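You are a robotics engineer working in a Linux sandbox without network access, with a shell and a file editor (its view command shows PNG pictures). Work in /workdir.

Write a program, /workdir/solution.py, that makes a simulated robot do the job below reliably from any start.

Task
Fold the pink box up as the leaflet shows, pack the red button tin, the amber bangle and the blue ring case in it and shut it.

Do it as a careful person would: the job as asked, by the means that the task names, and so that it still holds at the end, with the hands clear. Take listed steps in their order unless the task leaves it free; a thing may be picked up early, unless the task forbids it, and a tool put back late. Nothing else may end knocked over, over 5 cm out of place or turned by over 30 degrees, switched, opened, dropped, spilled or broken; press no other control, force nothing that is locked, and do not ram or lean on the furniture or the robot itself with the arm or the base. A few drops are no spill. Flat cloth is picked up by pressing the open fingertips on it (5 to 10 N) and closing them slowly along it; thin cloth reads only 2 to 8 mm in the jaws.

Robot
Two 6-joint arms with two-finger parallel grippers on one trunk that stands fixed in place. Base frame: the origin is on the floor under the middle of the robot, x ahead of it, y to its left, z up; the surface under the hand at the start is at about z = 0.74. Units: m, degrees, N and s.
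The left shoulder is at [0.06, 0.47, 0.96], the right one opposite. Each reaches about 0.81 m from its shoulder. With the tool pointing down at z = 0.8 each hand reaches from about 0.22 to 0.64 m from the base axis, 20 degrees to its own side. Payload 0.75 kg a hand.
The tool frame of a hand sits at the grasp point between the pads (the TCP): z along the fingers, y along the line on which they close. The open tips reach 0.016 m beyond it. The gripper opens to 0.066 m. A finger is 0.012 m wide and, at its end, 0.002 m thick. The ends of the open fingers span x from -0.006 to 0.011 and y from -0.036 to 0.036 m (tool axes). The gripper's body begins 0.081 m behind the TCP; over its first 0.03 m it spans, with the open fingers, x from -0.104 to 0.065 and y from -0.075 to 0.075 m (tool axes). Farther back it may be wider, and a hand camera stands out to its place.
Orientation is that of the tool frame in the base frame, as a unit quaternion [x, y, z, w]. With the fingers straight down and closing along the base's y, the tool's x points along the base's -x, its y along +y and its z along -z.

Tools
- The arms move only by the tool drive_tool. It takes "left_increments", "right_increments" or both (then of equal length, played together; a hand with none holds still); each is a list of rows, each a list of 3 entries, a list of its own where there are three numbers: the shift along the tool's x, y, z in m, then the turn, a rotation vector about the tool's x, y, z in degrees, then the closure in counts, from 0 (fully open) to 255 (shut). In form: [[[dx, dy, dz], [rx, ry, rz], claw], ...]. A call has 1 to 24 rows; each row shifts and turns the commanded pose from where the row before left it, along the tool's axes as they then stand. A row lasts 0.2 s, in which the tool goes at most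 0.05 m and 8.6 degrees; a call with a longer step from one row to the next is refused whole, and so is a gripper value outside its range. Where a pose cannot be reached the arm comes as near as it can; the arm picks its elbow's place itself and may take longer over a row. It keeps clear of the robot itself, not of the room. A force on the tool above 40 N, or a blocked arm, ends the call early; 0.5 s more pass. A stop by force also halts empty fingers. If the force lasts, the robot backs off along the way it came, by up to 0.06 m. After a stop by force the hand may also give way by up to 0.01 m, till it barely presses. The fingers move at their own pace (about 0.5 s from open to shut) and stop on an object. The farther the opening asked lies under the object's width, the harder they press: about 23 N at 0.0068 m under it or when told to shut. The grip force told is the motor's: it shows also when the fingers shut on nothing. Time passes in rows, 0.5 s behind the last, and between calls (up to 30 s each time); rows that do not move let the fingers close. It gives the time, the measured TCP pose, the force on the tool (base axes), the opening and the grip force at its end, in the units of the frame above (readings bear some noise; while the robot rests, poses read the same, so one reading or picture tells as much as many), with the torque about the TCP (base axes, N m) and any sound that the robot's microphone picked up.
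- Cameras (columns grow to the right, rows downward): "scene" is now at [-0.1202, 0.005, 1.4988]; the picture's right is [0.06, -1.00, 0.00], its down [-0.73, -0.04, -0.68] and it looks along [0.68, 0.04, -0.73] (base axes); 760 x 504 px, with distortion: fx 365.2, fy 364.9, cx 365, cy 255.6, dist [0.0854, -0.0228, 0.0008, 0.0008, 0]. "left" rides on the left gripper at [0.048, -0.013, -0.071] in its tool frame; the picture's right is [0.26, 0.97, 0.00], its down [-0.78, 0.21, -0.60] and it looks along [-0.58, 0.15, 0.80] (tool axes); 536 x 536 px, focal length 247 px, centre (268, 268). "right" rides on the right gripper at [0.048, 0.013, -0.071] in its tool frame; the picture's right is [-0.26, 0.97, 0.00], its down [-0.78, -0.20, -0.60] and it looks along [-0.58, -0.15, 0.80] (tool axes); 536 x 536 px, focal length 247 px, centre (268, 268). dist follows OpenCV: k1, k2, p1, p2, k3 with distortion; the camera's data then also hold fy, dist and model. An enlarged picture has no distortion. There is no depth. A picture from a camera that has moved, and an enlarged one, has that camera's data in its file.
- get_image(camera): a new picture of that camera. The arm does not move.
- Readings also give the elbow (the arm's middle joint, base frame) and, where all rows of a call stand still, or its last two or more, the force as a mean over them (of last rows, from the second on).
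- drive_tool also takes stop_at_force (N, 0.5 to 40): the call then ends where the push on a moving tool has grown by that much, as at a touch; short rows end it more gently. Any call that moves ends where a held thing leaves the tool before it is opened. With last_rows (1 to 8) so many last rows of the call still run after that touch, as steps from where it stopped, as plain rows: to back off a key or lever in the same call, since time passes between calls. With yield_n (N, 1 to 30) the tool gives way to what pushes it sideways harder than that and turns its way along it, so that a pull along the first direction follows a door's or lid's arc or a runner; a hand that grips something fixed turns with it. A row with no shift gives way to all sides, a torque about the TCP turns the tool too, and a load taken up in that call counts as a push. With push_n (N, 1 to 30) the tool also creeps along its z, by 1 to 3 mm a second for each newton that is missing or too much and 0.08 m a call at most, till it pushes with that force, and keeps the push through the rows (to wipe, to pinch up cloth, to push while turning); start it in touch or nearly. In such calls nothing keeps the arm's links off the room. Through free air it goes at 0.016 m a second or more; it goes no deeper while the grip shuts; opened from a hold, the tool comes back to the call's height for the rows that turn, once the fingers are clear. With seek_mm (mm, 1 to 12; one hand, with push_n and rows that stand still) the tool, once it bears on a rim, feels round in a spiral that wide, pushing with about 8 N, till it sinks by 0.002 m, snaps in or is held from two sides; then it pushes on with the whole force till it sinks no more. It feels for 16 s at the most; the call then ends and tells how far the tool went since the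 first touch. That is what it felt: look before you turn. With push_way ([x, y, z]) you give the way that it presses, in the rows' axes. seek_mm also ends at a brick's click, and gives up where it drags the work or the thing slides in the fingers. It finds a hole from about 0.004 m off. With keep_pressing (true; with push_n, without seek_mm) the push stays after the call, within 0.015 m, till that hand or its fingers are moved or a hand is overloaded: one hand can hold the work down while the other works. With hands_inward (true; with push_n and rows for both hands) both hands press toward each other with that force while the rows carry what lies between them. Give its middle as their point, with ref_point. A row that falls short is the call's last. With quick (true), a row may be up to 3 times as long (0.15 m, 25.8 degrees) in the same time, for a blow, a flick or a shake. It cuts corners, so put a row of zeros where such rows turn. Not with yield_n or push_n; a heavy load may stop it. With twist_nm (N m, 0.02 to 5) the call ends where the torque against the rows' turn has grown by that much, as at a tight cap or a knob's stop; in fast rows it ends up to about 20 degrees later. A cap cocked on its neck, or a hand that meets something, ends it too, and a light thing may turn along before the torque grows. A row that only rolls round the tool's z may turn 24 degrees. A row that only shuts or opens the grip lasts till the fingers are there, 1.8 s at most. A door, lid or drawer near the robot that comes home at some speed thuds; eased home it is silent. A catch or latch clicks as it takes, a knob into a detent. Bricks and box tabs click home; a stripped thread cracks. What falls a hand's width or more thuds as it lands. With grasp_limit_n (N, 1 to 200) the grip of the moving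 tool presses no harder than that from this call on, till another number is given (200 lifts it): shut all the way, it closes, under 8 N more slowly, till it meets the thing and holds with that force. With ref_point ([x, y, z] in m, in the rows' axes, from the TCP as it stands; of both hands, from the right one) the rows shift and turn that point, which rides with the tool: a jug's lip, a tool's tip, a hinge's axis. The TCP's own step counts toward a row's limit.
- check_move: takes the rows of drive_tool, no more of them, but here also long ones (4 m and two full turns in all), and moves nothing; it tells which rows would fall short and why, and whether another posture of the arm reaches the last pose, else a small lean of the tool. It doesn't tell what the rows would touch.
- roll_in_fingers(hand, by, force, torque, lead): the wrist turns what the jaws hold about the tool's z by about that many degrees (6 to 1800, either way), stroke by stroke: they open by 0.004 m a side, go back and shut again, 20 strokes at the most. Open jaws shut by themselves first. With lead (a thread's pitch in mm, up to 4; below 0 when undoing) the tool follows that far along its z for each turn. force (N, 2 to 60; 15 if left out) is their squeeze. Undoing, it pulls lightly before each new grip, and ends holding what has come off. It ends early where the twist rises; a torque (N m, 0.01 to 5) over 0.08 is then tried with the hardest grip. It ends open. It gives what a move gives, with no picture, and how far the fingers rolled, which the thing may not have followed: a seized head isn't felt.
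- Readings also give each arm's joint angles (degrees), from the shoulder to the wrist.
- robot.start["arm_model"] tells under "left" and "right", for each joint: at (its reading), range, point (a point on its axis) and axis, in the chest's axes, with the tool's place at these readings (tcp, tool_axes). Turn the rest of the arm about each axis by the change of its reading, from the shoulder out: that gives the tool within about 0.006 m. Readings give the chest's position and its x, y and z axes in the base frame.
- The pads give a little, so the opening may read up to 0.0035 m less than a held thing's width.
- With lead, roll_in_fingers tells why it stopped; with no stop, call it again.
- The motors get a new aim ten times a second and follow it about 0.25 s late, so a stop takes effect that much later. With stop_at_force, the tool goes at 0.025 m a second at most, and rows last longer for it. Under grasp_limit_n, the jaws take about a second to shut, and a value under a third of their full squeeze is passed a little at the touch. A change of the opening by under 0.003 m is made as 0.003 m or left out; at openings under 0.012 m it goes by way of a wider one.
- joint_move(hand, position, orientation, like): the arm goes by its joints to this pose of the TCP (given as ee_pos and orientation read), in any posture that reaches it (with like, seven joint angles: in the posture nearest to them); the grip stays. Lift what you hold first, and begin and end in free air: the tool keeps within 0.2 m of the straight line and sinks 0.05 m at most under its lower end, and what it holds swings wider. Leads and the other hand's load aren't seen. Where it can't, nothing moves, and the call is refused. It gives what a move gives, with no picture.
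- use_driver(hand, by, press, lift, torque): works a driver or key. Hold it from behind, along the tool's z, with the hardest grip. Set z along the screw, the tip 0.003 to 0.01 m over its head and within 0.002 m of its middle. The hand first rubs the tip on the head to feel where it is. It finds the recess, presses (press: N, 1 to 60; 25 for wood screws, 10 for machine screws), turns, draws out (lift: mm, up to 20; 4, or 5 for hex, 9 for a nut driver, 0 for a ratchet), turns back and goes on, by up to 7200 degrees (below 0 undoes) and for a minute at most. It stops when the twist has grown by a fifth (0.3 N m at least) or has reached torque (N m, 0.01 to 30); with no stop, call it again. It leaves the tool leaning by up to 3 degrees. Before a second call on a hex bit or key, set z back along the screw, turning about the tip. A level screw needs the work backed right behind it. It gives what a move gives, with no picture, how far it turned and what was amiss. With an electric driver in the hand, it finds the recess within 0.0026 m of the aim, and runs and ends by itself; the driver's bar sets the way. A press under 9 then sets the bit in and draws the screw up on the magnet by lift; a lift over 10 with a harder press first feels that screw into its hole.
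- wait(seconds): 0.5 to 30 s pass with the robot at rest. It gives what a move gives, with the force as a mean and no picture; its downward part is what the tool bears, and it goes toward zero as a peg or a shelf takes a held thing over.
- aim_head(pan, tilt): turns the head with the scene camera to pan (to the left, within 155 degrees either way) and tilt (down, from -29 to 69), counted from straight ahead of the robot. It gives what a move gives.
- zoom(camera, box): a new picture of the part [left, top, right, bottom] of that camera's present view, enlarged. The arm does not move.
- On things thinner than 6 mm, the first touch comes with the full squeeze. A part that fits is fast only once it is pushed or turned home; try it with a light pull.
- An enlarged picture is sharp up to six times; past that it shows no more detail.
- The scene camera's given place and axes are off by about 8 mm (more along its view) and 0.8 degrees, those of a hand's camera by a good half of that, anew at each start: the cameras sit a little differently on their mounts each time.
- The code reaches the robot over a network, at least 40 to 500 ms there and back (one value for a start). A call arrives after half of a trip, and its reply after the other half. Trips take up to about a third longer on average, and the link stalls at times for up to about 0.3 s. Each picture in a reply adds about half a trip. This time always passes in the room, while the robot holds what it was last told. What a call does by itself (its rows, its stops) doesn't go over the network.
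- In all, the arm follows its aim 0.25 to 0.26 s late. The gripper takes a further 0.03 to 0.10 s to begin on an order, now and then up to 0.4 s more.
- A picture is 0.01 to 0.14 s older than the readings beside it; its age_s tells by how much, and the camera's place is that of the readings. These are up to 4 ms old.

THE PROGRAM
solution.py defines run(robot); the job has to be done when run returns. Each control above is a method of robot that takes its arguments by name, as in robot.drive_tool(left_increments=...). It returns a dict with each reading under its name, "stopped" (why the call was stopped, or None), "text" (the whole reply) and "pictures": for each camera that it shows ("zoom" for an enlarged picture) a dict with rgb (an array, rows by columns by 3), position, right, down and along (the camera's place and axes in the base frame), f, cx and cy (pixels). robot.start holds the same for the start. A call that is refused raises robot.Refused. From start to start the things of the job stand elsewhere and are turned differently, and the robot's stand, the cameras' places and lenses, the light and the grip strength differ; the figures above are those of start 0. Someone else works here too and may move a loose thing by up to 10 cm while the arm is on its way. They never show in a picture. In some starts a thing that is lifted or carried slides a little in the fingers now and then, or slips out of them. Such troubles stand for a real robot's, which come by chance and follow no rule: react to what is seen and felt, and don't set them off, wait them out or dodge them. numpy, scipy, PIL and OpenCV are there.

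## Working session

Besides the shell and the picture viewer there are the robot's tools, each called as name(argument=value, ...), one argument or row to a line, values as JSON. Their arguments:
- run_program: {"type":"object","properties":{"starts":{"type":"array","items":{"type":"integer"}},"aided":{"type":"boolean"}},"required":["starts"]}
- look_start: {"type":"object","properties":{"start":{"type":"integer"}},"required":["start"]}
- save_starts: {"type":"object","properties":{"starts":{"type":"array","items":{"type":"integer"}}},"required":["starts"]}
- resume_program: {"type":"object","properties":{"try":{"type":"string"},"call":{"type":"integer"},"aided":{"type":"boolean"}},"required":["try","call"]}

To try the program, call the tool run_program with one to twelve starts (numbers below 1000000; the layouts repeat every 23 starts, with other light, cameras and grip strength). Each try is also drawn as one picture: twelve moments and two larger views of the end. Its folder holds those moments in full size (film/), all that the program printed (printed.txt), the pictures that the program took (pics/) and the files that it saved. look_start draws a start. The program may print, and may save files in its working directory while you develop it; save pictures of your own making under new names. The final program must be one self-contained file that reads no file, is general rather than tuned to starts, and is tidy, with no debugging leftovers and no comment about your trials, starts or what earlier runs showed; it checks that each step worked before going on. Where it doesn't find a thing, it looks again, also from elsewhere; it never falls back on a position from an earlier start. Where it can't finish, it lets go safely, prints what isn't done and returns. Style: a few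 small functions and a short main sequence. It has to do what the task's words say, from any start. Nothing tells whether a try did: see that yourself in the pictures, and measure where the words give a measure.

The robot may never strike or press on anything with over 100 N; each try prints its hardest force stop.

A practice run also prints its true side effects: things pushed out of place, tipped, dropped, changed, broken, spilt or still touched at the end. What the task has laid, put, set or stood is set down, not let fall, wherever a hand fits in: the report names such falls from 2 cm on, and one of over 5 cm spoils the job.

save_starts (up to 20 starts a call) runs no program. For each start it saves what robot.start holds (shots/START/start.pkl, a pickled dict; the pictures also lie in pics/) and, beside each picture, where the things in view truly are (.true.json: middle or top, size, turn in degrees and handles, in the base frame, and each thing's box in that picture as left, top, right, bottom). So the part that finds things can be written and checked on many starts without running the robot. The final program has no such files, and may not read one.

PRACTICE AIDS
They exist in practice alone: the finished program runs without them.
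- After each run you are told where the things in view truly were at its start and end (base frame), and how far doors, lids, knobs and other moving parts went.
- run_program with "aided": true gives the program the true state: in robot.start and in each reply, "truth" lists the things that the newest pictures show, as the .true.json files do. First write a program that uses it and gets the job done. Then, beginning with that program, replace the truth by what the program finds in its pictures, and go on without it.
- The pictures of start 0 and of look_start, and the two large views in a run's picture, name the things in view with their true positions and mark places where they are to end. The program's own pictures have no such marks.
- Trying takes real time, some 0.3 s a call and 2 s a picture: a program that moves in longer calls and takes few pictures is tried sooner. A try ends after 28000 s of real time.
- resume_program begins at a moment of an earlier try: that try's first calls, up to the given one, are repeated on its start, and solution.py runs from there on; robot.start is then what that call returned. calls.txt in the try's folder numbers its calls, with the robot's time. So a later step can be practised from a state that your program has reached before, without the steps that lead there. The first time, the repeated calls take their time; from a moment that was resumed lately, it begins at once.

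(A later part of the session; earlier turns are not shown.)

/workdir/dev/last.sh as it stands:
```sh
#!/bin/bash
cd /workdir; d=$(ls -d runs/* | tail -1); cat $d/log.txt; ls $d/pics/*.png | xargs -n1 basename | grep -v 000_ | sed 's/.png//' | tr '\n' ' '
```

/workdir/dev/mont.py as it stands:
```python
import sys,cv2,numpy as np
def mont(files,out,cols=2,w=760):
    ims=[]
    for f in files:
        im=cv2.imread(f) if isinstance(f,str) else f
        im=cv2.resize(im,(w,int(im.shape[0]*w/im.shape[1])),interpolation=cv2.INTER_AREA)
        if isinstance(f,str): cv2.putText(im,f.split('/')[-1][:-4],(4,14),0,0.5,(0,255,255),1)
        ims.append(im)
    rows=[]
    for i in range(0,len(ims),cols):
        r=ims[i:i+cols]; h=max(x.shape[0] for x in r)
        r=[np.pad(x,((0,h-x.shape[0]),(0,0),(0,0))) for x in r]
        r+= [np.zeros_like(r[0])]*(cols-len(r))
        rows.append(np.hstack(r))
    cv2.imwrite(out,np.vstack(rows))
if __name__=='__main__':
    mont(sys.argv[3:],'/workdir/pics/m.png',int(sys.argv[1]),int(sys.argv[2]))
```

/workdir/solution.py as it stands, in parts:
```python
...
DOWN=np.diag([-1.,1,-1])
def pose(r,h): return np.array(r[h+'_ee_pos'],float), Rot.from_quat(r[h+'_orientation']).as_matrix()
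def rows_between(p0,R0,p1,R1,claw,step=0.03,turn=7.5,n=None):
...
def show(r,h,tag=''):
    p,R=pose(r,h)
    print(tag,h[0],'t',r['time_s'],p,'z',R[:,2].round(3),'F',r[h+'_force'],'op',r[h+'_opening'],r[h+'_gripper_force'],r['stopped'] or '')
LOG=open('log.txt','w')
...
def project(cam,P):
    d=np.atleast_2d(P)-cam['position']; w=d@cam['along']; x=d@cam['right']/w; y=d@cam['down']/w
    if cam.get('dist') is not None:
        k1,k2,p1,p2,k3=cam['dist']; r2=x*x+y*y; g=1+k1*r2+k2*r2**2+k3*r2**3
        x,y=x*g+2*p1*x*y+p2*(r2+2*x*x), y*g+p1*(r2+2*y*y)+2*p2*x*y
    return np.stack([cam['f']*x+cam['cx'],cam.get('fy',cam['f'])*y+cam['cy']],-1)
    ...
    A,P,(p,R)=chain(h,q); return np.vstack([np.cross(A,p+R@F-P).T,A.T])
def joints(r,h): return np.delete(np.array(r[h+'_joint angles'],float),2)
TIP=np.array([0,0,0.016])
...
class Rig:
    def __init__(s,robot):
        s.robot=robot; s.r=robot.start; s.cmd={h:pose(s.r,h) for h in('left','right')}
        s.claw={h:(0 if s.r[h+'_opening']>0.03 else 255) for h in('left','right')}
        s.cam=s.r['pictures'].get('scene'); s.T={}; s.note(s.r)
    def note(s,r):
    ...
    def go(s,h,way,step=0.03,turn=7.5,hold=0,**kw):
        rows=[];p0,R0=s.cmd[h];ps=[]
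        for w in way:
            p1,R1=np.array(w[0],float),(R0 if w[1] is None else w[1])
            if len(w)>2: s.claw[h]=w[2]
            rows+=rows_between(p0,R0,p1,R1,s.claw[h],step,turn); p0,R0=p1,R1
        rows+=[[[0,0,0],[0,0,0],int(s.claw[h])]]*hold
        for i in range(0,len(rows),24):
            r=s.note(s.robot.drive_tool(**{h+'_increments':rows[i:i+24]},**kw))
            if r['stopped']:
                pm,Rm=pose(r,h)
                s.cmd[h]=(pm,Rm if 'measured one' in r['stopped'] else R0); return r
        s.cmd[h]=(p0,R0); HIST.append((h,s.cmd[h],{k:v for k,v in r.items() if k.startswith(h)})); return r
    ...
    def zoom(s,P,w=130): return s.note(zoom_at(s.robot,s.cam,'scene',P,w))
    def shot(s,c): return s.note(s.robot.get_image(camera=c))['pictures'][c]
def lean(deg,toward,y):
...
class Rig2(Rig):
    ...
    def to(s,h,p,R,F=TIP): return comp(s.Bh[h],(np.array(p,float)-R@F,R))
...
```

```bash
cd /workdir; mkdir -p dev/old src; mv dev/lib?.py dev/old/; cat > src/a_geometry.py <<'E'
"""Fold the pink mailer box, pack the three things in it and shut it."""
import cv2
import numpy as np
from scipy.optimize import least_squares
from scipy.spatial.transform import Rotation

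# ---------------------------------------------------------------- geometry
# A pose is a pair (position, rotation matrix).

X, Y, Z = np.eye(3)
TABLE = 0.74
HANDS = ("left", "right")
OTHER = {"left": "right", "right": "left"}


def unit(v):
    v = np.asarray(v, float)
    return v / np.linalg.norm(v)


def expm(w):
    return cv2.Rodrigues(np.array(w, float))[0]


def logm(R):
    return Rotation.from_matrix(R).as_rotvec()


def rot(axis, degrees):
    return expm(unit(axis) * np.radians(degrees))


def comp(A, B):
    return A[0] + A[1] @ B[0], A[1] @ B[1]


def inv(A):
    return -A[1].T @ A[0], A[1].T


def put(A, points):
    return np.asarray(points, float) @ A[1].T + A[0]


def nudge(A, x):
    """The pose shifted and turned by x along its own axes."""
    return comp(A, (x[:3], expm(x[3:6])))


def change(A, B):
    p, R = comp(inv(A), B)
    return np.r_[p, logm(R)]


def frame(z, y):
    z = unit(z)
    y = unit(np.asarray(y, float) - z * np.dot(y, z))
    return np.column_stack([np.cross(y, z), y, z])


def aim(lean, toward, closing):
    """Tool axes: leaning `lean` degrees, tips toward the azimuth `toward`; upright, y lies at the azimuth `closing`."""
    return rot(rot(Z, toward) @ -Y, lean) @ frame(-Z, rot(Z, closing) @ X)


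def mm(*values):
    return np.array(values, float) / 1000


# ---------------------------------------------------------------- the arms

UPPER, FORE, WRIST = 0.3058, 0.3, 0.1998
LOW = np.array([-175, -104, 2, -175, -105, -175])
HIGH = np.array([175, 70, 178, 175, 126, 175])
STIFFNESS = np.array([63, 270, 220, 25, 45, 10])
TOOL_AXES = np.array([[0, 0, 1.0], [0, 1, 0], [-1, 0, 0]])


def shoulder(hand):
    return np.array([0.06, 0.47 if hand == "left" else -0.47, 0.96])


def chain(hand, q):
    """The joints' axes, a point on each, and the tool's pose."""
    s = 1 if hand == "right" else -1
    links = (shoulder(hand), 0 * X, 0.0595 * X + 0.3 * Z, FORE * X, 0 * X, 0 * X)
    p, R, axes, points = np.zeros(3), np.eye(3), [], []
    for axis, link, angle in zip((s * Z, Y, Y, s * X, Y, s * X), links, q - np.array([0, 0, 90, 0, 0, 0])):
        p = p + R @ link
        axes.append(R @ axis)
        points.append(p)
        R = R @ expm(axis * np.radians(angle))
    return np.array(axes), np.array(points), (p + WRIST * R[:, 0], R @ TOOL_AXES)


def joints_for(hand, pose, like=None):
    """Elbow-up joint angles for a pose (nearest to `like`), and the reach that is left."""
    s = 1 if hand == "right" else -1
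    w = pose[0] - WRIST * pose[1][:, 2] - shoulder(hand)
    heading, out, far = np.arctan2(w[1], w[0]), np.hypot(w[0], w[1]), np.linalg.norm(w)
    up = np.arctan2(w[2], out) + np.arccos(min(1, (UPPER**2 + far**2 - FORE**2) / (2 * UPPER * far)))
    fore = np.arctan2(w[2] - UPPER * np.sin(up), out - UPPER * np.cos(up))
    M = (expm(Z * heading) @ expm(-Y * fore)).T @ pose[1] @ TOOL_AXES.T
    q2 = 78.78 - np.degrees(up)
    options = []
    for k in (1, -1):
        wrist = np.degrees([s * np.arctan2(k * M[1, 0], -k * M[2, 0]), k * np.arccos(np.clip(M[0, 0], -1, 1)),
                            s * np.arctan2(k * M[0, 1], k * M[0, 2])])
        q = np.r_[s * np.degrees(heading), q2, 90 - np.degrees(fore) - q2, wrist]
        options.append(q if like is None else like + (q - like + 180) % 360 - 180)
    q = options[0] if like is None else min(options, key=lambda q: np.abs(q - like).sum())
    return q, UPPER + FORE - far


def pad(side, opening=0.066):
    """The end of one finger's gripping face, in the tool's frame."""
    return np.array([0.003, side * opening / 2, 0.016])


TIP = pad(0)


def finger(side, opening=0.066, length=0.03):
    """The corners of a finger's wedge, from its end back."""
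    return np.array([(x, side * y, 0.016 - b) for b in (0, length)
                     for x in (-0.0018 - 0.343 * b, 0.008 + 0.209 * b)
                     for y in (opening / 2 + 0.091 * b, opening / 2 + 0.0021 + 0.413 * b)])


# ---------------------------------------------------------------- the blank
# Box frame: origin under the middle of the floor, y toward the front wall, x toward the far side.


def blank():
    """Each panel's parent, a point on its crease, its way out from there and its outline."""
    def strip(half):
        return half + [(-x, y) for x, y in half[::-1]]

    panels = {
        "floor": (None, (0, 0), (0, 0), strip([(86.3, -75.7), (86.3, 75.4)])),
        "front": ("floor", (0, 75.4), (0, 1), strip([(86.3, 75.4), (86.3, 127.9)])),
        "top": ("front", (0, 127.9), (0, 1), strip([(83.5, 127.9), (83.5, 133.8)])),
        "inner": ("top", (0, 133.8), (0, 1), strip([(83.3, 133.8), (80.4, 183.3), (65.6, 183.3), (62.2, 185.8),
                                                    (32.4, 185.8), (29.1, 183.3)])),
        "back": ("floor", (0, -75.7), (0, -1), strip([(86.3, -128.3), (86.3, -75.7)])),
        "lid": ("back", (0, -128.3), (0, -1), strip([(82.3, -270.5), (82.3, -128.3)])),
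        "flap": ("lid", (0, -270.5), (0, -1), strip([(65.7, -314.3), (77.3, -270.5)])),
    }
    wall = [(86.3, -72.7), (138.2, -72.7), (138.2, 72.7), (86.3, 72.7)]
    ear = [(88.8, 72.7), (136.3, 72.7), (136.3, 111.4), (126.3, 131.3), (88.8, 131.3)]
    wing = [(82.3, -264.2), (126.6, -246.7), (126.6, -182.7), (118.3, -166), (109.2, -151.7), (100.2, -141.7),
            (91.1, -135.5), (82.3, -133.7)]
    for s, side in ((1, "far"), (-1, "near")):
        panels[side] = ("floor", (s * 86.3, 0), (s, 0), [(s * x, y) for x, y in wall][::s])
        panels[side + " wing"] = ("lid", (s * 82.3, 0), (s, 0), [(s * x, y) for x, y in wing][::s])
        for e, end in ((1, " front ear"), (-1, " back ear")):
            panels[side + end] = (side, (0, e * 72.7), (0, e), [(s * x, e * y) for x, y in ear][::s * e])
    return {name: (parent, mm(*at, 0), np.array([*out, 0.0]), np.array([mm(*p, 0) for p in outline]))
            for name, (parent, at, out, outline) in panels.items()}


PANELS = blank()
CREASES = list(PANELS)[1:]


def panel_poses(angles):
    poses = {"floor": (0.001 * Z, np.eye(3))}
    for name in CREASES:
        parent, at, out, _ = PANELS[name]
        R = expm(np.array([out[1], -out[0], 0]) * np.radians(angles.get(name, 0)))
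        poses[name] = comp(poses[parent], (at - R @ at, R))
    return poses


def rim(outline, gap=0.003):
    """Points along an outline, and its direction at each."""
    points, ways = [], []
    for a, b in zip(outline, np.roll(outline, -1, 0)):
        n = int(np.linalg.norm(b - a) / gap)
        points += [a + (b - a) * (i + 0.5) / n for i in range(n)]
        ways += [unit(b - a)] * n
    return np.array(points), np.array(ways)


RIMS = {name: rim(panel[3]) for name, panel in PANELS.items()}


E
cat > src/b_vision.py <<'E'
# ---------------------------------------------------------------- pictures


class Picture:
    """One camera picture, with how pink and how bright each pixel is."""

    def __init__(self, data):
        self.data = data
        self.pose = (np.array(data["position"], float),
                     frame(data["along"], np.array(data["down"], float)))
        self.rgb = cv2.GaussianBlur(data["rgb"].astype(np.float32), (0, 0), 0.9)
        r, g, b = cv2.split(self.rgb)
        self.light = (r + g + b) / 3
        self.pink = np.where(r > g, (r + b - 2 * g) / (self.light + 12), 0).astype(np.float32)

    def project(self, camera, points):
        c, d = self.data, (points - camera[0]) @ camera[1]
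        x, y = (d[..., i] / np.maximum(d[..., 2], 0.01) for i in (0, 1))
        if c.get("dist") is not None:
            k1, k2, p1, p2, k3 = c["dist"]
            r2 = np.minimum(x * x + y * y, 2.5)
            g = 1 + k1 * r2 + k2 * r2**2 + k3 * r2**3
            x, y = x * g + 2 * p1 * x * y + p2 * (r2 + 2 * x * x), y * g + p1 * (r2 + 2 * y * y) + 2 * p2 * x * y
        return np.stack([c["f"] * x + c["cx"] - 0.5, c.get("fy", c["f"]) * y + c["cy"] - 0.5], -1)

    def silhouette(self, camera, angles):
        mask = np.zeros(self.light.shape, np.uint8)
        for name, pose in panel_poses(angles).items():
            outline = put(pose, PANELS[name][3])
            if ((outline - camera[0]) @ camera[1][:, 2]).max() > 0.01:
                corners = np.clip(self.project(camera, outline), -8000, 8000)
                cv2.fillPoly(mask, [np.round(corners * 4).astype(np.int32)], 1, shift=2)
        return mask

    def levels(self, mask):
        """How pink the card and its surroundings are, and the light below which a pixel is the robot."""
        card = (mask > 0) & (self.pink > 0.2)
        if card.sum() < 200:
            return 0.35, 0.0, 50.0
        light = np.median(self.light[card])
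        rest = (mask == 0) & (self.light > 0.45 * light) & (self.pink < 0.2)
        return np.median(self.pink[card]), np.median(self.pink[rest]) if rest.any() else 0.0, 0.36 * light


def sample(image, pixels):
    p = pixels.astype(np.float32).reshape(len(pixels), -1, 2)
    return cv2.remap(image, p[..., 0], p[..., 1], cv2.INTER_LINEAR).reshape(pixels.shape[:-1])


def card_edges(picture, camera, angles, reach):
    """For each panel: its rim points on the silhouette, the card's edge seen next to them and the normals."""
    mask = picture.silhouette(camera, angles)
    card, rest, dark = picture.levels(mask)
    level, steps, found = (card + rest) / 2, np.arange(-reach - 5.0, reach + 6), {}
    for name, pose in panel_poses(angles).items():
        points, ways = RIMS[name]
        face = np.sign((camera[0] - put(pose, points[0])) @ pose[1][:, 2])
        points = points + 0.0009 * face * Z
        p = picture.project(camera, put(pose, points))
        d = picture.project(camera, put(pose, points + 1e-4 * ways)) - p
        n = face * np.stack([-d[:, 1], d[:, 0]], 1) / (np.linalg.norm(d, axis=1, keepdims=True) + 1e-12)
        ok = (p > 3).all(1) & (p < np.array(mask.shape[::-1]) - 4).all(1)
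        ok &= (put(pose, points) - camera[0]) @ camera[1][:, 2] > 0.02
        ok &= ~sample(mask, p[:, None] + np.array([3, 6, 10])[:, None] * n[:, None]).any(1)
        if not ok.any():
            continue
        points, p, n = points[ok], p[ok], n[ok]
        lines = p[:, None] + steps[:, None] * n[:, None]
        pink, light, i = sample(picture.pink, lines), sample(picture.light, lines), np.arange(5, len(steps) - 6)
        on = pink > level
        edge = on[:, i - 4] & on[:, i - 2] & on[:, i] & ~on[:, i + 1] & ~on[:, i + 3] & ~on[:, i + 5]
        edge &= (light[:, i - 3] > dark) & (light[:, i + 5] > dark) & (pink[:, i - 3] < card + 0.35)
        rows = np.flatnonzero(edge.any(1))
        if len(rows):
            j = i[np.where(edge[rows], abs(steps[i] + 0.5), 1e9).argmin(1)]
            shift = steps[j] + (pink[rows, j] - level) / (pink[rows, j] - pink[rows, j + 1])
            found[name] = points[rows], p[rows] + shift[:, None] * n[rows], n[rows]
    return found


def fit_card(picture, camera, angles, covariance, reaches):
    """Fit the camera's pose in the box frame and the fold angles: their change, its covariance, the points that agree."""
    prior, y = np.linalg.inv(covariance), np.zeros(len(covariance))

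    def state(y):
        return nudge(camera, y), {name: angles[name] + np.degrees(a) for name, a in zip(CREASES, y[6:])}

    def misfit(y):
        at, folds = state(y)
        poses = panel_poses(folds)
        return np.concatenate([[]] + [((picture.project(at, put(poses[name], points)) - seen) * n).sum(1)
                                      for name, (points, seen, n) in found.items()])

    for reach in reaches:
        found, spread = card_edges(picture, *state(y), reach), max(0.5, reach / 4)
        e = misfit(y)
        J = np.stack([(misfit(y + d) - e) / 1e-5 for d in 1e-5 * np.eye(len(y))], 1)
        for _ in range(3):
            weight = 1 / (1 + (e / spread) ** 2) / (3 * spread) ** 2
            information = J.T @ (J * weight[:, None]) + prior
            y = y - np.linalg.solve(information, J.T @ (weight * e) + prior @ y)
            e = misfit(y)
    return y, np.linalg.inv(information), int((abs(e) < 1.5).sum())


def finger_edges(picture, camera, reach):
    """The open fingers' outline in a hand camera: rows of two corners and a pixel seen between them."""
    rows, steps = [], np.arange(-reach - 3.0, reach + 4)
    for corners in (finger(1), finger(-1)):
        p = picture.project(camera, corners)
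        hull = cv2.convexHull(p.astype(np.float32), returnPoints=False)[:, 0]
        for a, b in zip(hull, np.roll(hull, -1)):
            length = np.linalg.norm(p[b] - p[a])
            if min(a, b) > 3 or length < 8:
                continue
            d = (p[b] - p[a]) / length
            n = np.array([d[1], -d[0]]) * np.sign((p[a] - p.mean(0)) @ [d[1], -d[0]])
            starts = p[a] + np.arange(3, length - 2, 3)[:, None] * d
            for start, v in zip(starts, sample(picture.light, starts[:, None] + steps[:, None] * n)):
                j = ((v[2:] - v[:-2]) / (v[2:] + v[:-2] + 20))[2:-2].argmax() + 3
                if v[j + 3] > 1.6 * v[j - 3] + 10:
                    at = np.interp((v[j - 3] + v[j + 3]) / 2, np.maximum.accumulate(v[j - 3:j + 4]), steps[j - 3:j + 4])
                    rows.append((*corners[a], *corners[b], *(start + at * n)))
    return np.array(rows).reshape(-1, 8)


def find_mount(picture, told):
    """Where a hand camera really sits on its tool, from the open fingers that it sees."""
    def misfit(x):
        a = picture.project(nudge(told, x), edges[:, :3])
        d, seen = picture.project(nudge(told, x), edges[:, 3:6]) - a, edges[:, 6:] - a
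        e = (d[:, 0] * seen[:, 1] - d[:, 1] * seen[:, 0]) / np.linalg.norm(d, axis=1) / max(reach / 4, 0.5)
        return np.r_[np.sign(e) * np.sqrt(np.log1p(e**2)) / 2, x / mm(3, 3, 7, 4, 4, 4)]

    x = np.zeros(6)
    for reach in (30, 20, 12, 8, 5, 3):
        edges = finger_edges(picture, nudge(told, x), reach)
        x = least_squares(misfit, x, x_scale=0.001, max_nfev=8).x
    return nudge(told, x)


E
cat > src/c_belief.py <<'E'
# ---------------------------------------------------------------- what the robot believes


class Belief:
    """A Kalman filter over the arms' and cameras' errors, the box's pose and its fold angles."""

    JOINTS = {"left": slice(0, 6), "right": slice(6, 12)}
    SHIFT = {"left": slice(12, 15), "right": slice(15, 18)}
    CAMERA = {"left": slice(18, 24), "right": slice(24, 30), "scene": slice(30, 36)}
    BOX, FOLDS = slice(36, 39), slice(39, 39 + len(CREASES))

    def __init__(self):
        arm, mount = np.radians([1, 1, 1.3, 3.5, 1.5, 3.5]), mm(0.7, 0.7, 0.7, 5, 5, 5)
        self.P = np.diag(np.r_[arm, arm, [0.001] * 6, mount, mount, mm(6, 6, 12, 14, 14, 14),
                               0.01, 0.01, 0.03, [0.002] * len(CREASES)] ** 2)
        self.x = np.zeros(len(self.P))
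        self.mount = {}

    def box(self, x=None):
        a, b, yaw = (self.x if x is None else x)[self.BOX]
        return np.array([a, b, TABLE]), expm(Z * yaw)

    @property
    def angles(self):
        return dict(zip(CREASES, np.degrees(self.x[self.FOLDS])))

    def expect(self, name, degrees, doubt):
        """Start afresh on a fold angle."""
        i = self.FOLDS.start + CREASES.index(name)
        self.P[i], self.P[:, i] = 0, 0
        self.x[i], self.P[i, i] = np.radians(degrees), np.radians(doubt) ** 2

    def doubt_box(self, metres):
        self.P[self.BOX, self.BOX] += np.diag(np.array([metres, metres, 6 * metres]) ** 2)

    def true_tool(self, hand, read, q, x=None):
        """Where the tool is when its pose and joints read so."""
        x = self.x if x is None else x
        error = comp(inv(chain(hand, q)[2]), chain(hand, q + np.degrees(x[self.JOINTS[hand]]))[2])
        p, R = comp(read, error)
        return p + x[self.SHIFT[hand]], R

    def read_tool(self, hand, true, like):
        """The pose and joints that read when the tool is truly there."""
        true = true[0] - self.x[self.SHIFT[hand]], true[1]
        q = joints_for(hand, true, like)[0]
        read = q - np.degrees(self.x[self.JOINTS[hand]])
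        return comp(true, comp(inv(chain(hand, q)[2]), chain(hand, read)[2])), read

    def camera(self, name, picture, q=None, x=None):
        """The true pose of the camera that took a picture."""
        x = self.x if x is None else x
        if name == "scene":
            return nudge(picture.pose, x[self.CAMERA[name]])
        told, true = self.mount[name]
        return nudge(comp(self.true_tool(name, comp(picture.pose, inv(told)), q, x), true), x[self.CAMERA[name]])

    def update(self, name, picture, q=None, reaches=(30, 20, 12, 8, 5, 3, 3), least=40):
        """Take in a picture of the box; tells how many edge points agree with the result."""
        def view(x):
            return comp(inv(self.box(x)), self.camera(name, picture, q, x))

        now, n = view(self.x), len(self.x)
        G = np.vstack([np.stack([change(now, view(self.x + d)) / 1e-4 for d in 1e-4 * np.eye(n)], 1),
                       np.eye(n)[self.FOLDS]])
        slack = mm(0.5, 0.5, 0.5, 1, 1, 1) if name == "scene" else mm(0.8, 0.8, 0.8, 4, 4, 4)
        before = G @ self.P @ G.T + np.diag(np.r_[slack, [0.003] * len(CREASES)] ** 2)
        y, after, agree = fit_card(picture, now, self.angles, before, reaches)
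        if agree >= least:
            gain = self.P @ G.T @ np.linalg.inv(before)
            self.x = self.x + gain @ y
            self.P = self.P - gain @ (before - after) @ gain.T
        return agree


E
cat > src/d_rig.py <<'E'
# ---------------------------------------------------------------- driving the robot


class Trouble(Exception):
    """A step did not work."""


def read_pose(readings, hand):
    return np.array(readings[hand + "_ee_pos"], float), Rotation.from_quat(readings[hand + "_orientation"]).as_matrix()


def between(A, B, t):
    return A[0] + t * (B[0] - A[0]), A[1] @ expm(t * logm(A[1].T @ B[1]))


def claw(opening):
    return int(round(255 * (1 - np.clip(opening / 0.066, 0, 1))))


class Rig:
    """The robot, driven in true poses of the base frame."""

    def __init__(self, robot):
        self.robot, self.readings, self.belief = robot, dict(robot.start), Belief()
        self.command = {hand: read_pose(self.readings, hand) for hand in HANDS}
        self.claw = {hand: 0 for hand in HANDS}
        self.scene = Picture(robot.start["pictures"]["scene"])
        for hand in HANDS:
            picture = Picture(robot.start["pictures"][hand])
            told = comp(inv(self.command[hand]), picture.pose)
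            self.belief.mount[hand] = told, find_mount(picture, told)

    def call(self, control, **arguments):
        reply = getattr(self.robot, control)(**arguments)
        self.readings.update(reply)
        return reply

    def joints(self, hand):
        return np.delete(np.array(self.readings[hand + "_joint angles"], float), 2)

    def tool(self, hand):
        return self.belief.true_tool(hand, read_pose(self.readings, hand), self.joints(hand))

    def aimed(self, hand):
        """The true pose that the hand was last sent to."""
        return self.belief.true_tool(hand, self.command[hand], self.joints(hand))

    def force(self, hand):
        return np.array(self.readings[hand + "_force"], float)

    def opening(self, hand):
        return self.readings[hand + "_opening"]

    def pressing(self, hand, pose, force, point=TIP):
        """The pose to command so that a point of the tool, held at `pose`, pushes with `force`."""
        axes, points, _ = chain(hand, joints_for(hand, pose, self.joints(hand))[0])
        give = np.cross(axes, put(pose, point) - points) @ force / STIFFNESS
        return pose[0] + give @ np.cross(axes, pose[0] - points), expm(give @ axes) @ pose[1]

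    def move(self, hand, poses, opening=None, step=0.025, turn=7.0, rest=0, **options):
        """Drive through poses, then rest for some rows; tells whether it got through unstopped."""
        if opening is not None:
            self.claw[hand] = claw(opening)
        last, q, way = self.aimed(hand), self.joints(hand), []
        for pose in poses:
            d = change(last, pose)
            n = int(np.ceil(max(np.linalg.norm(d[:3]) / step, np.degrees(np.linalg.norm(d[3:])) / turn, 1e-9)))
            for i in range(1, n + 1):
                read, q = self.belief.read_tool(hand, between(last, pose, i / n), q)
                way.append(read)
            last = pose
        return self.drive(hand, way + [way[-1] if way else self.command[hand]] * rest, **options)

    def drive(self, hand, way, **options):
        rows, last = [], self.command[hand]
        for pose in way:
            d = change(last, pose)
            n = int(np.ceil(max(np.linalg.norm(d[:3]) / 0.049, np.degrees(np.linalg.norm(d[3:])) / 8.5, 1e-9)))
            rows += [between(last, pose, i / n) for i in range(1, n + 1)]
            last = pose
        for i in range(0, len(rows), 24):
            poses = [self.command[hand]] + rows[i:i + 24]
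            steps = [change(a, b) for a, b in zip(poses, poses[1:])]
            reply = self.call("drive_tool", **options, **{hand + "_increments": [
                [d[:3].tolist(), np.degrees(d[3:]).tolist(), self.claw[hand]] for d in steps]})
            self.command[hand] = read_pose(reply, hand) if reply["stopped"] else poses[-1]
            if reply["stopped"]:
                return False
        return True

    def grip(self, hand, opening, rest=1, **options):
        return self.move(hand, [], opening, rest=rest, **options)

    def shift(self, hand, by, **options):
        p, R = self.aimed(hand)
        return self.move(hand, [(p + by, R)], **options)

    def settle(self, hand, pose, point=TIP, within=0.001, **options):
        """Go to a pose in free air and take out what the soft joints leave."""
        self.move(hand, [pose], rest=2, **options)
        for _ in range(3):
            error = put(pose, point) - put(self.tool(hand), point)
            if np.linalg.norm(error) < within:
                break
            self.shift(hand, 0.8 * error, rest=1)

    def at(self, point, axes, of=TIP):
        """The tool pose that puts its point `of` on a point of the box frame, with axes given in that frame."""
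        return comp(self.belief.box(), (np.asarray(point, float) - axes @ of, axes))

    def picture(self, camera):
        return Picture(self.call("get_image", camera=camera)["pictures"][camera])

    def close_up(self, points):
        """An enlarged scene picture that holds these points."""
        p = self.scene.project(self.belief.camera("scene", self.scene), np.asarray(points))
        size = np.array(self.scene.light.shape[::-1], float)
        half = size * np.clip((np.ptp(p, axis=0) / size).max() * 1.15, 1 / 6, 0.99) / 2
        middle = np.clip((p.min(0) + p.max(0)) / 2, half, size - half)
        return Picture(self.call("zoom", camera="scene", box=[*(middle - half), *(middle + half)])["pictures"]["zoom"])

    def look(self, camera="scene", **options):
        """Update the belief from a new picture of the box."""
        if camera != "scene":
            return self.belief.update(camera, self.picture(camera), self.joints(camera), **options)
        poses = panel_poses(self.belief.angles)
        corners = np.vstack([put(poses[name], PANELS[name][3]) for name in PANELS])
        return self.belief.update(camera, self.close_up(put(self.belief.box(), corners)), **options)


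E
cat > dev/debug.py <<'E'
import pickle, traceback, time
np.set_printoptions(precision=4, suppress=True, linewidth=170)
LOG = open('log.txt', 'w')
def log(*a): print(*a, file=LOG); LOG.flush()
NAMES={'front wall':'front','wall top':'top','inner wall':'inner','back wall':'back','lid':'lid','lid flap':'flap','left side':'far','right side':'near','left front ear':'far front ear','left back ear':'far back ear','right front ear':'near front ear','right back ear':'near back ear','left lid wing':'far wing','right lid wing':'near wing'}
def short(k): return k if ' ' not in k else k[0]+''.join(w[0] for w in k.split()[1:]).upper()
def overlay(pic,camera,ang):
    im=pic.data['rgb'][...,::-1].copy()
    for k,T in panel_poses(ang).items(): cv2.polylines(im,[np.round(np.clip(pic.project(camera,put(T,PANELS[k][3])),-4000,4000)*8).astype(np.int32)],True,(0,255,0),1,cv2.LINE_AA,3)
    return im
class Dev(Rig):
    def __init__(s,robot):
        s.T={}; s.n=0; s.marks={}; s.k=0
        if robot.start['time_s']>0:
            st=pickle.load(open('/workdir/dev/state.pkl','rb')); s.__dict__.update(st); s.belief=Belief(); s.belief.__dict__.update(st['belief']); s.scene=Picture(st['scene']); s.robot=robot; s.readings.update(robot.start); s.marks={}
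        else: super().__init__(robot)
        s.note(robot.start)
    def note(s,r):
        for t in r.get('truth',[]): s.T[t['name'].replace('pink box ','')]=t
    def call(s,c,**a):
        r=super().call(c,**a); s.n+=1; s.note(r)
        if r.get('stopped'): log('   STOP',s.n,r['stopped'][:110])
        for l in r['text'].split('\n'):
            if any(w in l for w in('sound','heard','click','thud','short')): log('   TEXT',s.n,l[:150])
        return r
    def mark(s,name):
        st={k:v for k,v in s.__dict__.items() if k not in('robot','marks')}; st['belief']=dict(s.belief.__dict__); st['scene']=s.scene.data; st['readings']={k:v for k,v in s.readings.items() if k!='pictures'}
        pickle.dump(st,open(f'state_{name}.pkl','wb')); log('== mark',name,'call',s.n,'t',s.readings['time_s'])
    def true_angles(s): return {NAMES[k]:t['now'] for k,t in s.T.items() if k in NAMES}
    def cheat(s,box=False):
        for k,a in s.true_angles().items(): s.belief.expect(k,a,0.3)
        if box: b=s.T['pink box']; s.belief.x[Belief.BOX]=*b['centre'][:2],np.radians((b['yaw']+360)%360-180)
    def say(s,tag,h=None,F=TIP):
        b=s.T.get('pink box'); B=s.belief.box(); o=f'{s.n} {tag:7s}'
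        if h:
            T=comp(inv(B),s.tool(h)); o+=f" {h[0]} {(put(T,F)*1000).round(1)} F{(B[1].T@s.force(h)).round(0)} op{s.opening(h)*1000:.0f}/{s.readings[h+'_gripper_force']:.0f}"
        o+=' '+' '.join(f'{short(k)}={v:.0f}' if abs(v)>9 else f'{short(k)}={v}' for k,v in s.true_angles().items() if abs(v)>0.5)
        if b: o+=f" box{((np.array(b['centre'])-B[0])*1000).round().astype(int)}{(b['yaw']-np.degrees(s.belief.x[38]))%360-180:.0f} {b['tilt'] or ''}"
        log(o)
    def snap(s,P=None,r=0.1):
        P=put(s.belief.box(),np.zeros(3) if P is None else P); return s.close_up([P-r*Y,P+r*Y])
def run(robot):
    g=Dev(robot)
    try: main(g)
    except Exception: log(traceback.format_exc()[-800:])
    g.mark('end')
E
cat > dev/mk.sh <<'E'
#!/bin/bash
cat /workdir/src/[a-y]_*.py /workdir/dev/debug.py - > /workdir/solution.py
E
cat > dev/env.py <<'E'
import os,json,sys,glob;os.chdir('/tmp')
for f in sorted(glob.glob('/workdir/src/[a-y]_*.py'))+['/workdir/dev/debug.py']: exec(compile(open(f).read(),f,'exec'))
os.chdir('/workdir'); sys.path.insert(0,'/workdir/dev')
from mont import mont
def load(f):
    c=json.load(open(f+'.json')); c={k:(np.array(v) if isinstance(v,list) else v) for k,v in c.items()}
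    c['rgb']=cv2.imread(f+'.png')[...,::-1].copy(); return c
E
cat > dev/m.sh <<'E'
#!/bin/bash
# m.sh cols width [ids]: montage of the last run's pictures
cd /workdir; d=$(ls -d runs/* | tail -1); c=$1; w=$2; shift 2
if [ $# = 0 ]; then f=$(ls $d/pics/*.png | grep -v /000_); else f=$(for i in "$@"; do ls $d/pics/${i}_*.png; done); fi
python3 dev/mont.py $c $w $f
E
chmod +x dev/*.sh
dev/mk.sh <<'E'
def calibrate(g):
    g.cheat(True)
    g.move('left',[(np.array([0.28,0.3,1.0]),aim(0,0,90))]); g.move('right',[(np.array([0.28,-0.4,1.0]),aim(0,0,90))],rest=2)
    log(g.look(reaches=(40,30,20,12,8,5,3,3)))
    for h,s in(('right',-1),('left',1)):
        for p,R in(([-70,60*s,110],aim(15,-90*s,90)),([-50,40*s,90],aim(35,-110*s,90-50*s)),([20,50*s,80],aim(25,-20*s,90-90*s))):
            g.move(h,[g.at(mm(*p),R)],rest=3); n=g.look(h,reaches=(50,40,30,20,12,8,5,3,3)); log(h,n,np.degrees(g.belief.x[Belief.JOINTS[h]]).round(1),g.joints(h))
        g.move(h,[(np.array([0.3,0.3*s,0.95]),aim(0,0,90))])
    g.say('cal')
def main(g):
    calibrate(g)
    h='left'; T=g.at(mm(0,60,2),aim(45,-100,90))
    g.move(h,[(T[0]+0.04*Z,T[1])],0); g.settle(h,(T[0]+0.005*Z,T[1])); g.move(h,[g.pressing(h,T,-14*Z)],rest=2); g.say('hold',h)
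    g.mark('held')
    h='right'; F=pad(1); R=aim(10,0,180); B=g.belief.box()[1]
    g.move(h,[g.at(mm(-145,-40,50),R,F)]); g.settle(h,g.at(mm(-142,-40,5),R,F),F); g.say('over',h,F)
    g.move(h,[g.pressing(h,g.at(mm(-142,-40,0),R,F),-4*Z,F)],rest=1); g.say('down',h,F)
    g.move(h,[g.pressing(h,g.at(mm(-138,-40,0),R,F),-3*Z+7*B[:,0],F)],rest=2); g.say('push',h,F)
    for a in (0,5,10,15,20,30,40,50):
        d=rot(Y,a)@-X
        g.move(h,[g.pressing(h,g.at(mm(-86.3,-40,0)+0.052*d,R,F),-5*B@d+2*Z,F)],rest=1); g.say(f'a{a}',h,F)
    g.picture(h)
    g.shift(h,B@mm(-30,0,10),rest=2); g.say('off',h,F)
E
```

```text
(no output)
```

run_program(
  starts=[5],
  aided=true,
)

```text
start 5: the program ran to its end; ended at 70 s after 37 calls; force stops 0; side effects: flat box is still touched; picture: runs/013_start5/film.png
truly, at the start (base frame, m): pink box middle [0.416, -0.016, 0.741], turned 178.0 degrees; red button tin middle [0.443, 0.259, 0.749], turned -97.0 degrees; pink box inside top [0.416, -0.017, 0.742], turned 178.0 degrees; amber bangle middle [0.56, 0.279, 0.749], turned -93.0 degrees; blue ring case middle [0.59, 0.191, 0.752], turned 130.0 degrees; pink box right side middle [0.303, -0.012, 0.741], turned to -0.0 degrees (shut 90.0, open 0.0); pink box right back ear middle [0.3, -0.114, 0.741], turned to 0.0 degrees (shut 90.0, open 0.0); pink box inner wall middle [0.421, 0.144, 0.741], turned to -0.0 degrees (shut 90.0, open 0.0); small folded orange t-shirt middle [0.44, 0.485, 0.771], turned -89.0 degrees; pink box wall top middle [0.42, 0.115, 0.741], turned to -0.0 degrees (shut 90.0, open 0.0); pink box right front ear middle [0.307, 0.09, 0.741], turned to -0.0 degrees (shut 90.0, open 0.0); pink box back wall middle [0.412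, -0.118, 0.741], turned to -0.0 degrees (shut 90.0, open 0.0); pink box right lid wing middle [0.307, -0.215, 0.741], turned to 0.0 degrees (shut 90.0, open 0.0); small folded blue t-shirt middle [0.443, 0.489, 0.75], turned -91.0 degrees; pink box front wall middle [0.419, 0.086, 0.741], turned to -0.0 degrees (shut 90.0, open 0.0); pink box lid middle [0.409, -0.215, 0.741], turned to 0.0 degrees (shut 90.0, open 0.0)
truly, at the end (base frame, m): pink box middle [0.422, -0.015, 0.741], turned -179.0 degrees; red button tin middle [0.443, 0.259, 0.749], turned -97.0 degrees; pink box inside top [0.422, -0.017, 0.742], turned -179.0 degrees; amber bangle middle [0.56, 0.279, 0.749], turned -93.0 degrees; blue ring case middle [0.59, 0.191, 0.752], turned 130.0 degrees; pink box front wall middle [0.42, 0.087, 0.741], turned to 0.0 degrees (shut 90.0, open 0.0); pink box wall top middle [0.42, 0.116, 0.741], turned to -0.0 degrees (shut 90.0, open 0.0); pink box right side middle [0.309, -0.017, 0.742], turned to 1.0 degrees (shut 90.0, open 0.0); pink box inner wall middle [0.419, 0.145, 0.741], turned to -0.0 degrees (shut 90.0, open 0.0); pink box right back ear middle [0.311, -0.118, 0.742], turned to 0.0 degrees (shut 90.0, open 0.0); pink box left front ear middle [0.533, 0.088, 0.741], turned to 0.0 degrees (shut 90.0, open 0.0); pink box right front ear middle [0.308, 0.085, 0.742], turned to 0.0 degrees (shut 90.0, open 0.0); pink box left side middle [0.534, -0.014, 0.741], turned to 0.0 degrees (shut 90.0, open 0.0); pink box back wall middle [0.423, -0.117, 0.741], turned to -0.0 degrees (shut 90.0, open 0.0); pink box right lid wing middle [0.322, -0.219, 0.741], turned to 0.0 degrees (shut 90.0, open 0.0); pink box left back ear middle [0.535, -0.115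, 0.741], turned to 0.0 degrees (shut 90.0, open 0.0)
truly, parts that move: pink box right side turns from 90 (shut) to 0 (open) degrees: -0 at the start, -0 to 1 on the way, 1 at the end; pink box right back ear turns from 90 (shut) to 0 (open) degrees: 0 at the start, 0 to 0 on the way, 0 at the end; pink box inner wall turns from 90 (shut) to 0 (open) degrees: -0 at the start, -0 to -0 on the way, -0 at the end; pink box wall top turns from 90 (shut) to 0 (open) degrees: -0 at the start, -0 to -0 on the way, -0 at the end; pink box right front ear turns from 90 (shut) to 0 (open) degrees: -0 at the start, -0 to -0 on the way, 0 at the end; pink box back wall turns from 90 (shut) to 0 (open) degrees: -0 at the start, -0 to -0 on the way, -0 at the end; pink box right lid wing turns from 90 (shut) to 0 (open) degrees: 0 at the start, 0 to 0 on the way, 0 at the end; pink box front wall turns from 90 (shut) to 0 (open) degrees: -0 at the start, -0 to -0 on the way, 0 at the end
```

```bash
cd /workdir; dev/last.sh; tail -2 $(ls -d runs/* | tail -1)/calls.txt
```

```text
488
right 265 [ 0.5 -0.1  0.3 -1.  -0.6  2.2] [50.6 23.8 96.1 12.4 48.8 45.6]
right 200 [ 0.3 -0.1  0.4 -0.8 -0.9  1.5] [ 40.8  31.9  93.3  45.6  49.3 -37.1]
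right 162 [ 0.1  0.1  0.2 -0.7 -0.8  1.3] [ 52.3  34.2  86.7 -20.7  40.6 -22.5]
left 239 [ 1.7  0.1 -0.4 -3.  -2.1 -1.8] [51.4 30.  85.9 11.4 53.5 43.4]
left 241 [ 1.7  0.1 -0.2 -3.2 -2.4 -1.8] [ 41.   37.3  83.4  44.1  55.7 -31.1]
left 240 [ 1.9  0.1 -0.  -3.  -2.7 -1.6] [ 52.   39.3  77.4 -16.1  45.9 -25.1]
17 cal      box[-3  2  1]0 
21 hold    l [-0.2 61.1  3.3] F[-3.  2. 21.] op0/26  box[-3  2  1]0 
== mark held call 21 t 46.9
25 over    r [-141.7  -40.6    4.9] F[-1. -2.  1.] op66/0  box[-3  2  1]0 
26 down    r [-142.   -41.     0.6] F[-0. -0.  1.] op66/0  box[-3  2  1]0 
27 push    r [-130.3  -46.3   -0.5] F[-8. -5.  1.] op66/0  box[2 3 1]3 
28 a0      r [-130.2  -46.1   -0.5] F[-5. -4. -0.] op66/0  box[3 3 1]3 
29 a5      r [-130.2  -46.    -0.3] F[-4. -2. -1.] op66/0  box[3 3 1]3 
30 a10     r [-130.   -46.9    0.3] F[-3.  1. -2.] op66/0 near=0.7 box[3 3 1]3 
31 a15     r [-120.3  -50.9    4.7] F[ 0.  0. -2.] op66/0 near=1.0 box[3 3 1]3 
32 a20     r [-119.9  -50.9    8.2] F[ 0. -0. -2.] op66/0 near=1.0 box[3 3 1]3 
33 a30     r [-118.2  -50.4   15.8] F[ 0.  1. -2.] op66/0 near=1.0 box[3 3 1]3 
34 a40     r [-114.9  -51.2   21.4] F[-0. -0. -3.] op66/0 near=1.0 box[3 3 1]3 
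35 a50     r [-111.6  -50.4   27.2] F[-1. -0. -3.] op66/0 near=1.0 box[3 3 1]3 
37 off     r [-137.1  -46.1   41.6] F[ 2.  4. -2.] op66/0 near=1.0 box[3 3 1]3 
== mark end call 37 t 69.6
004_zoom 007_right 009_right 012_right 016_left 018_left 021_left 046_right 36 67.8 s get_image
37 69.6 s drive_tool
```

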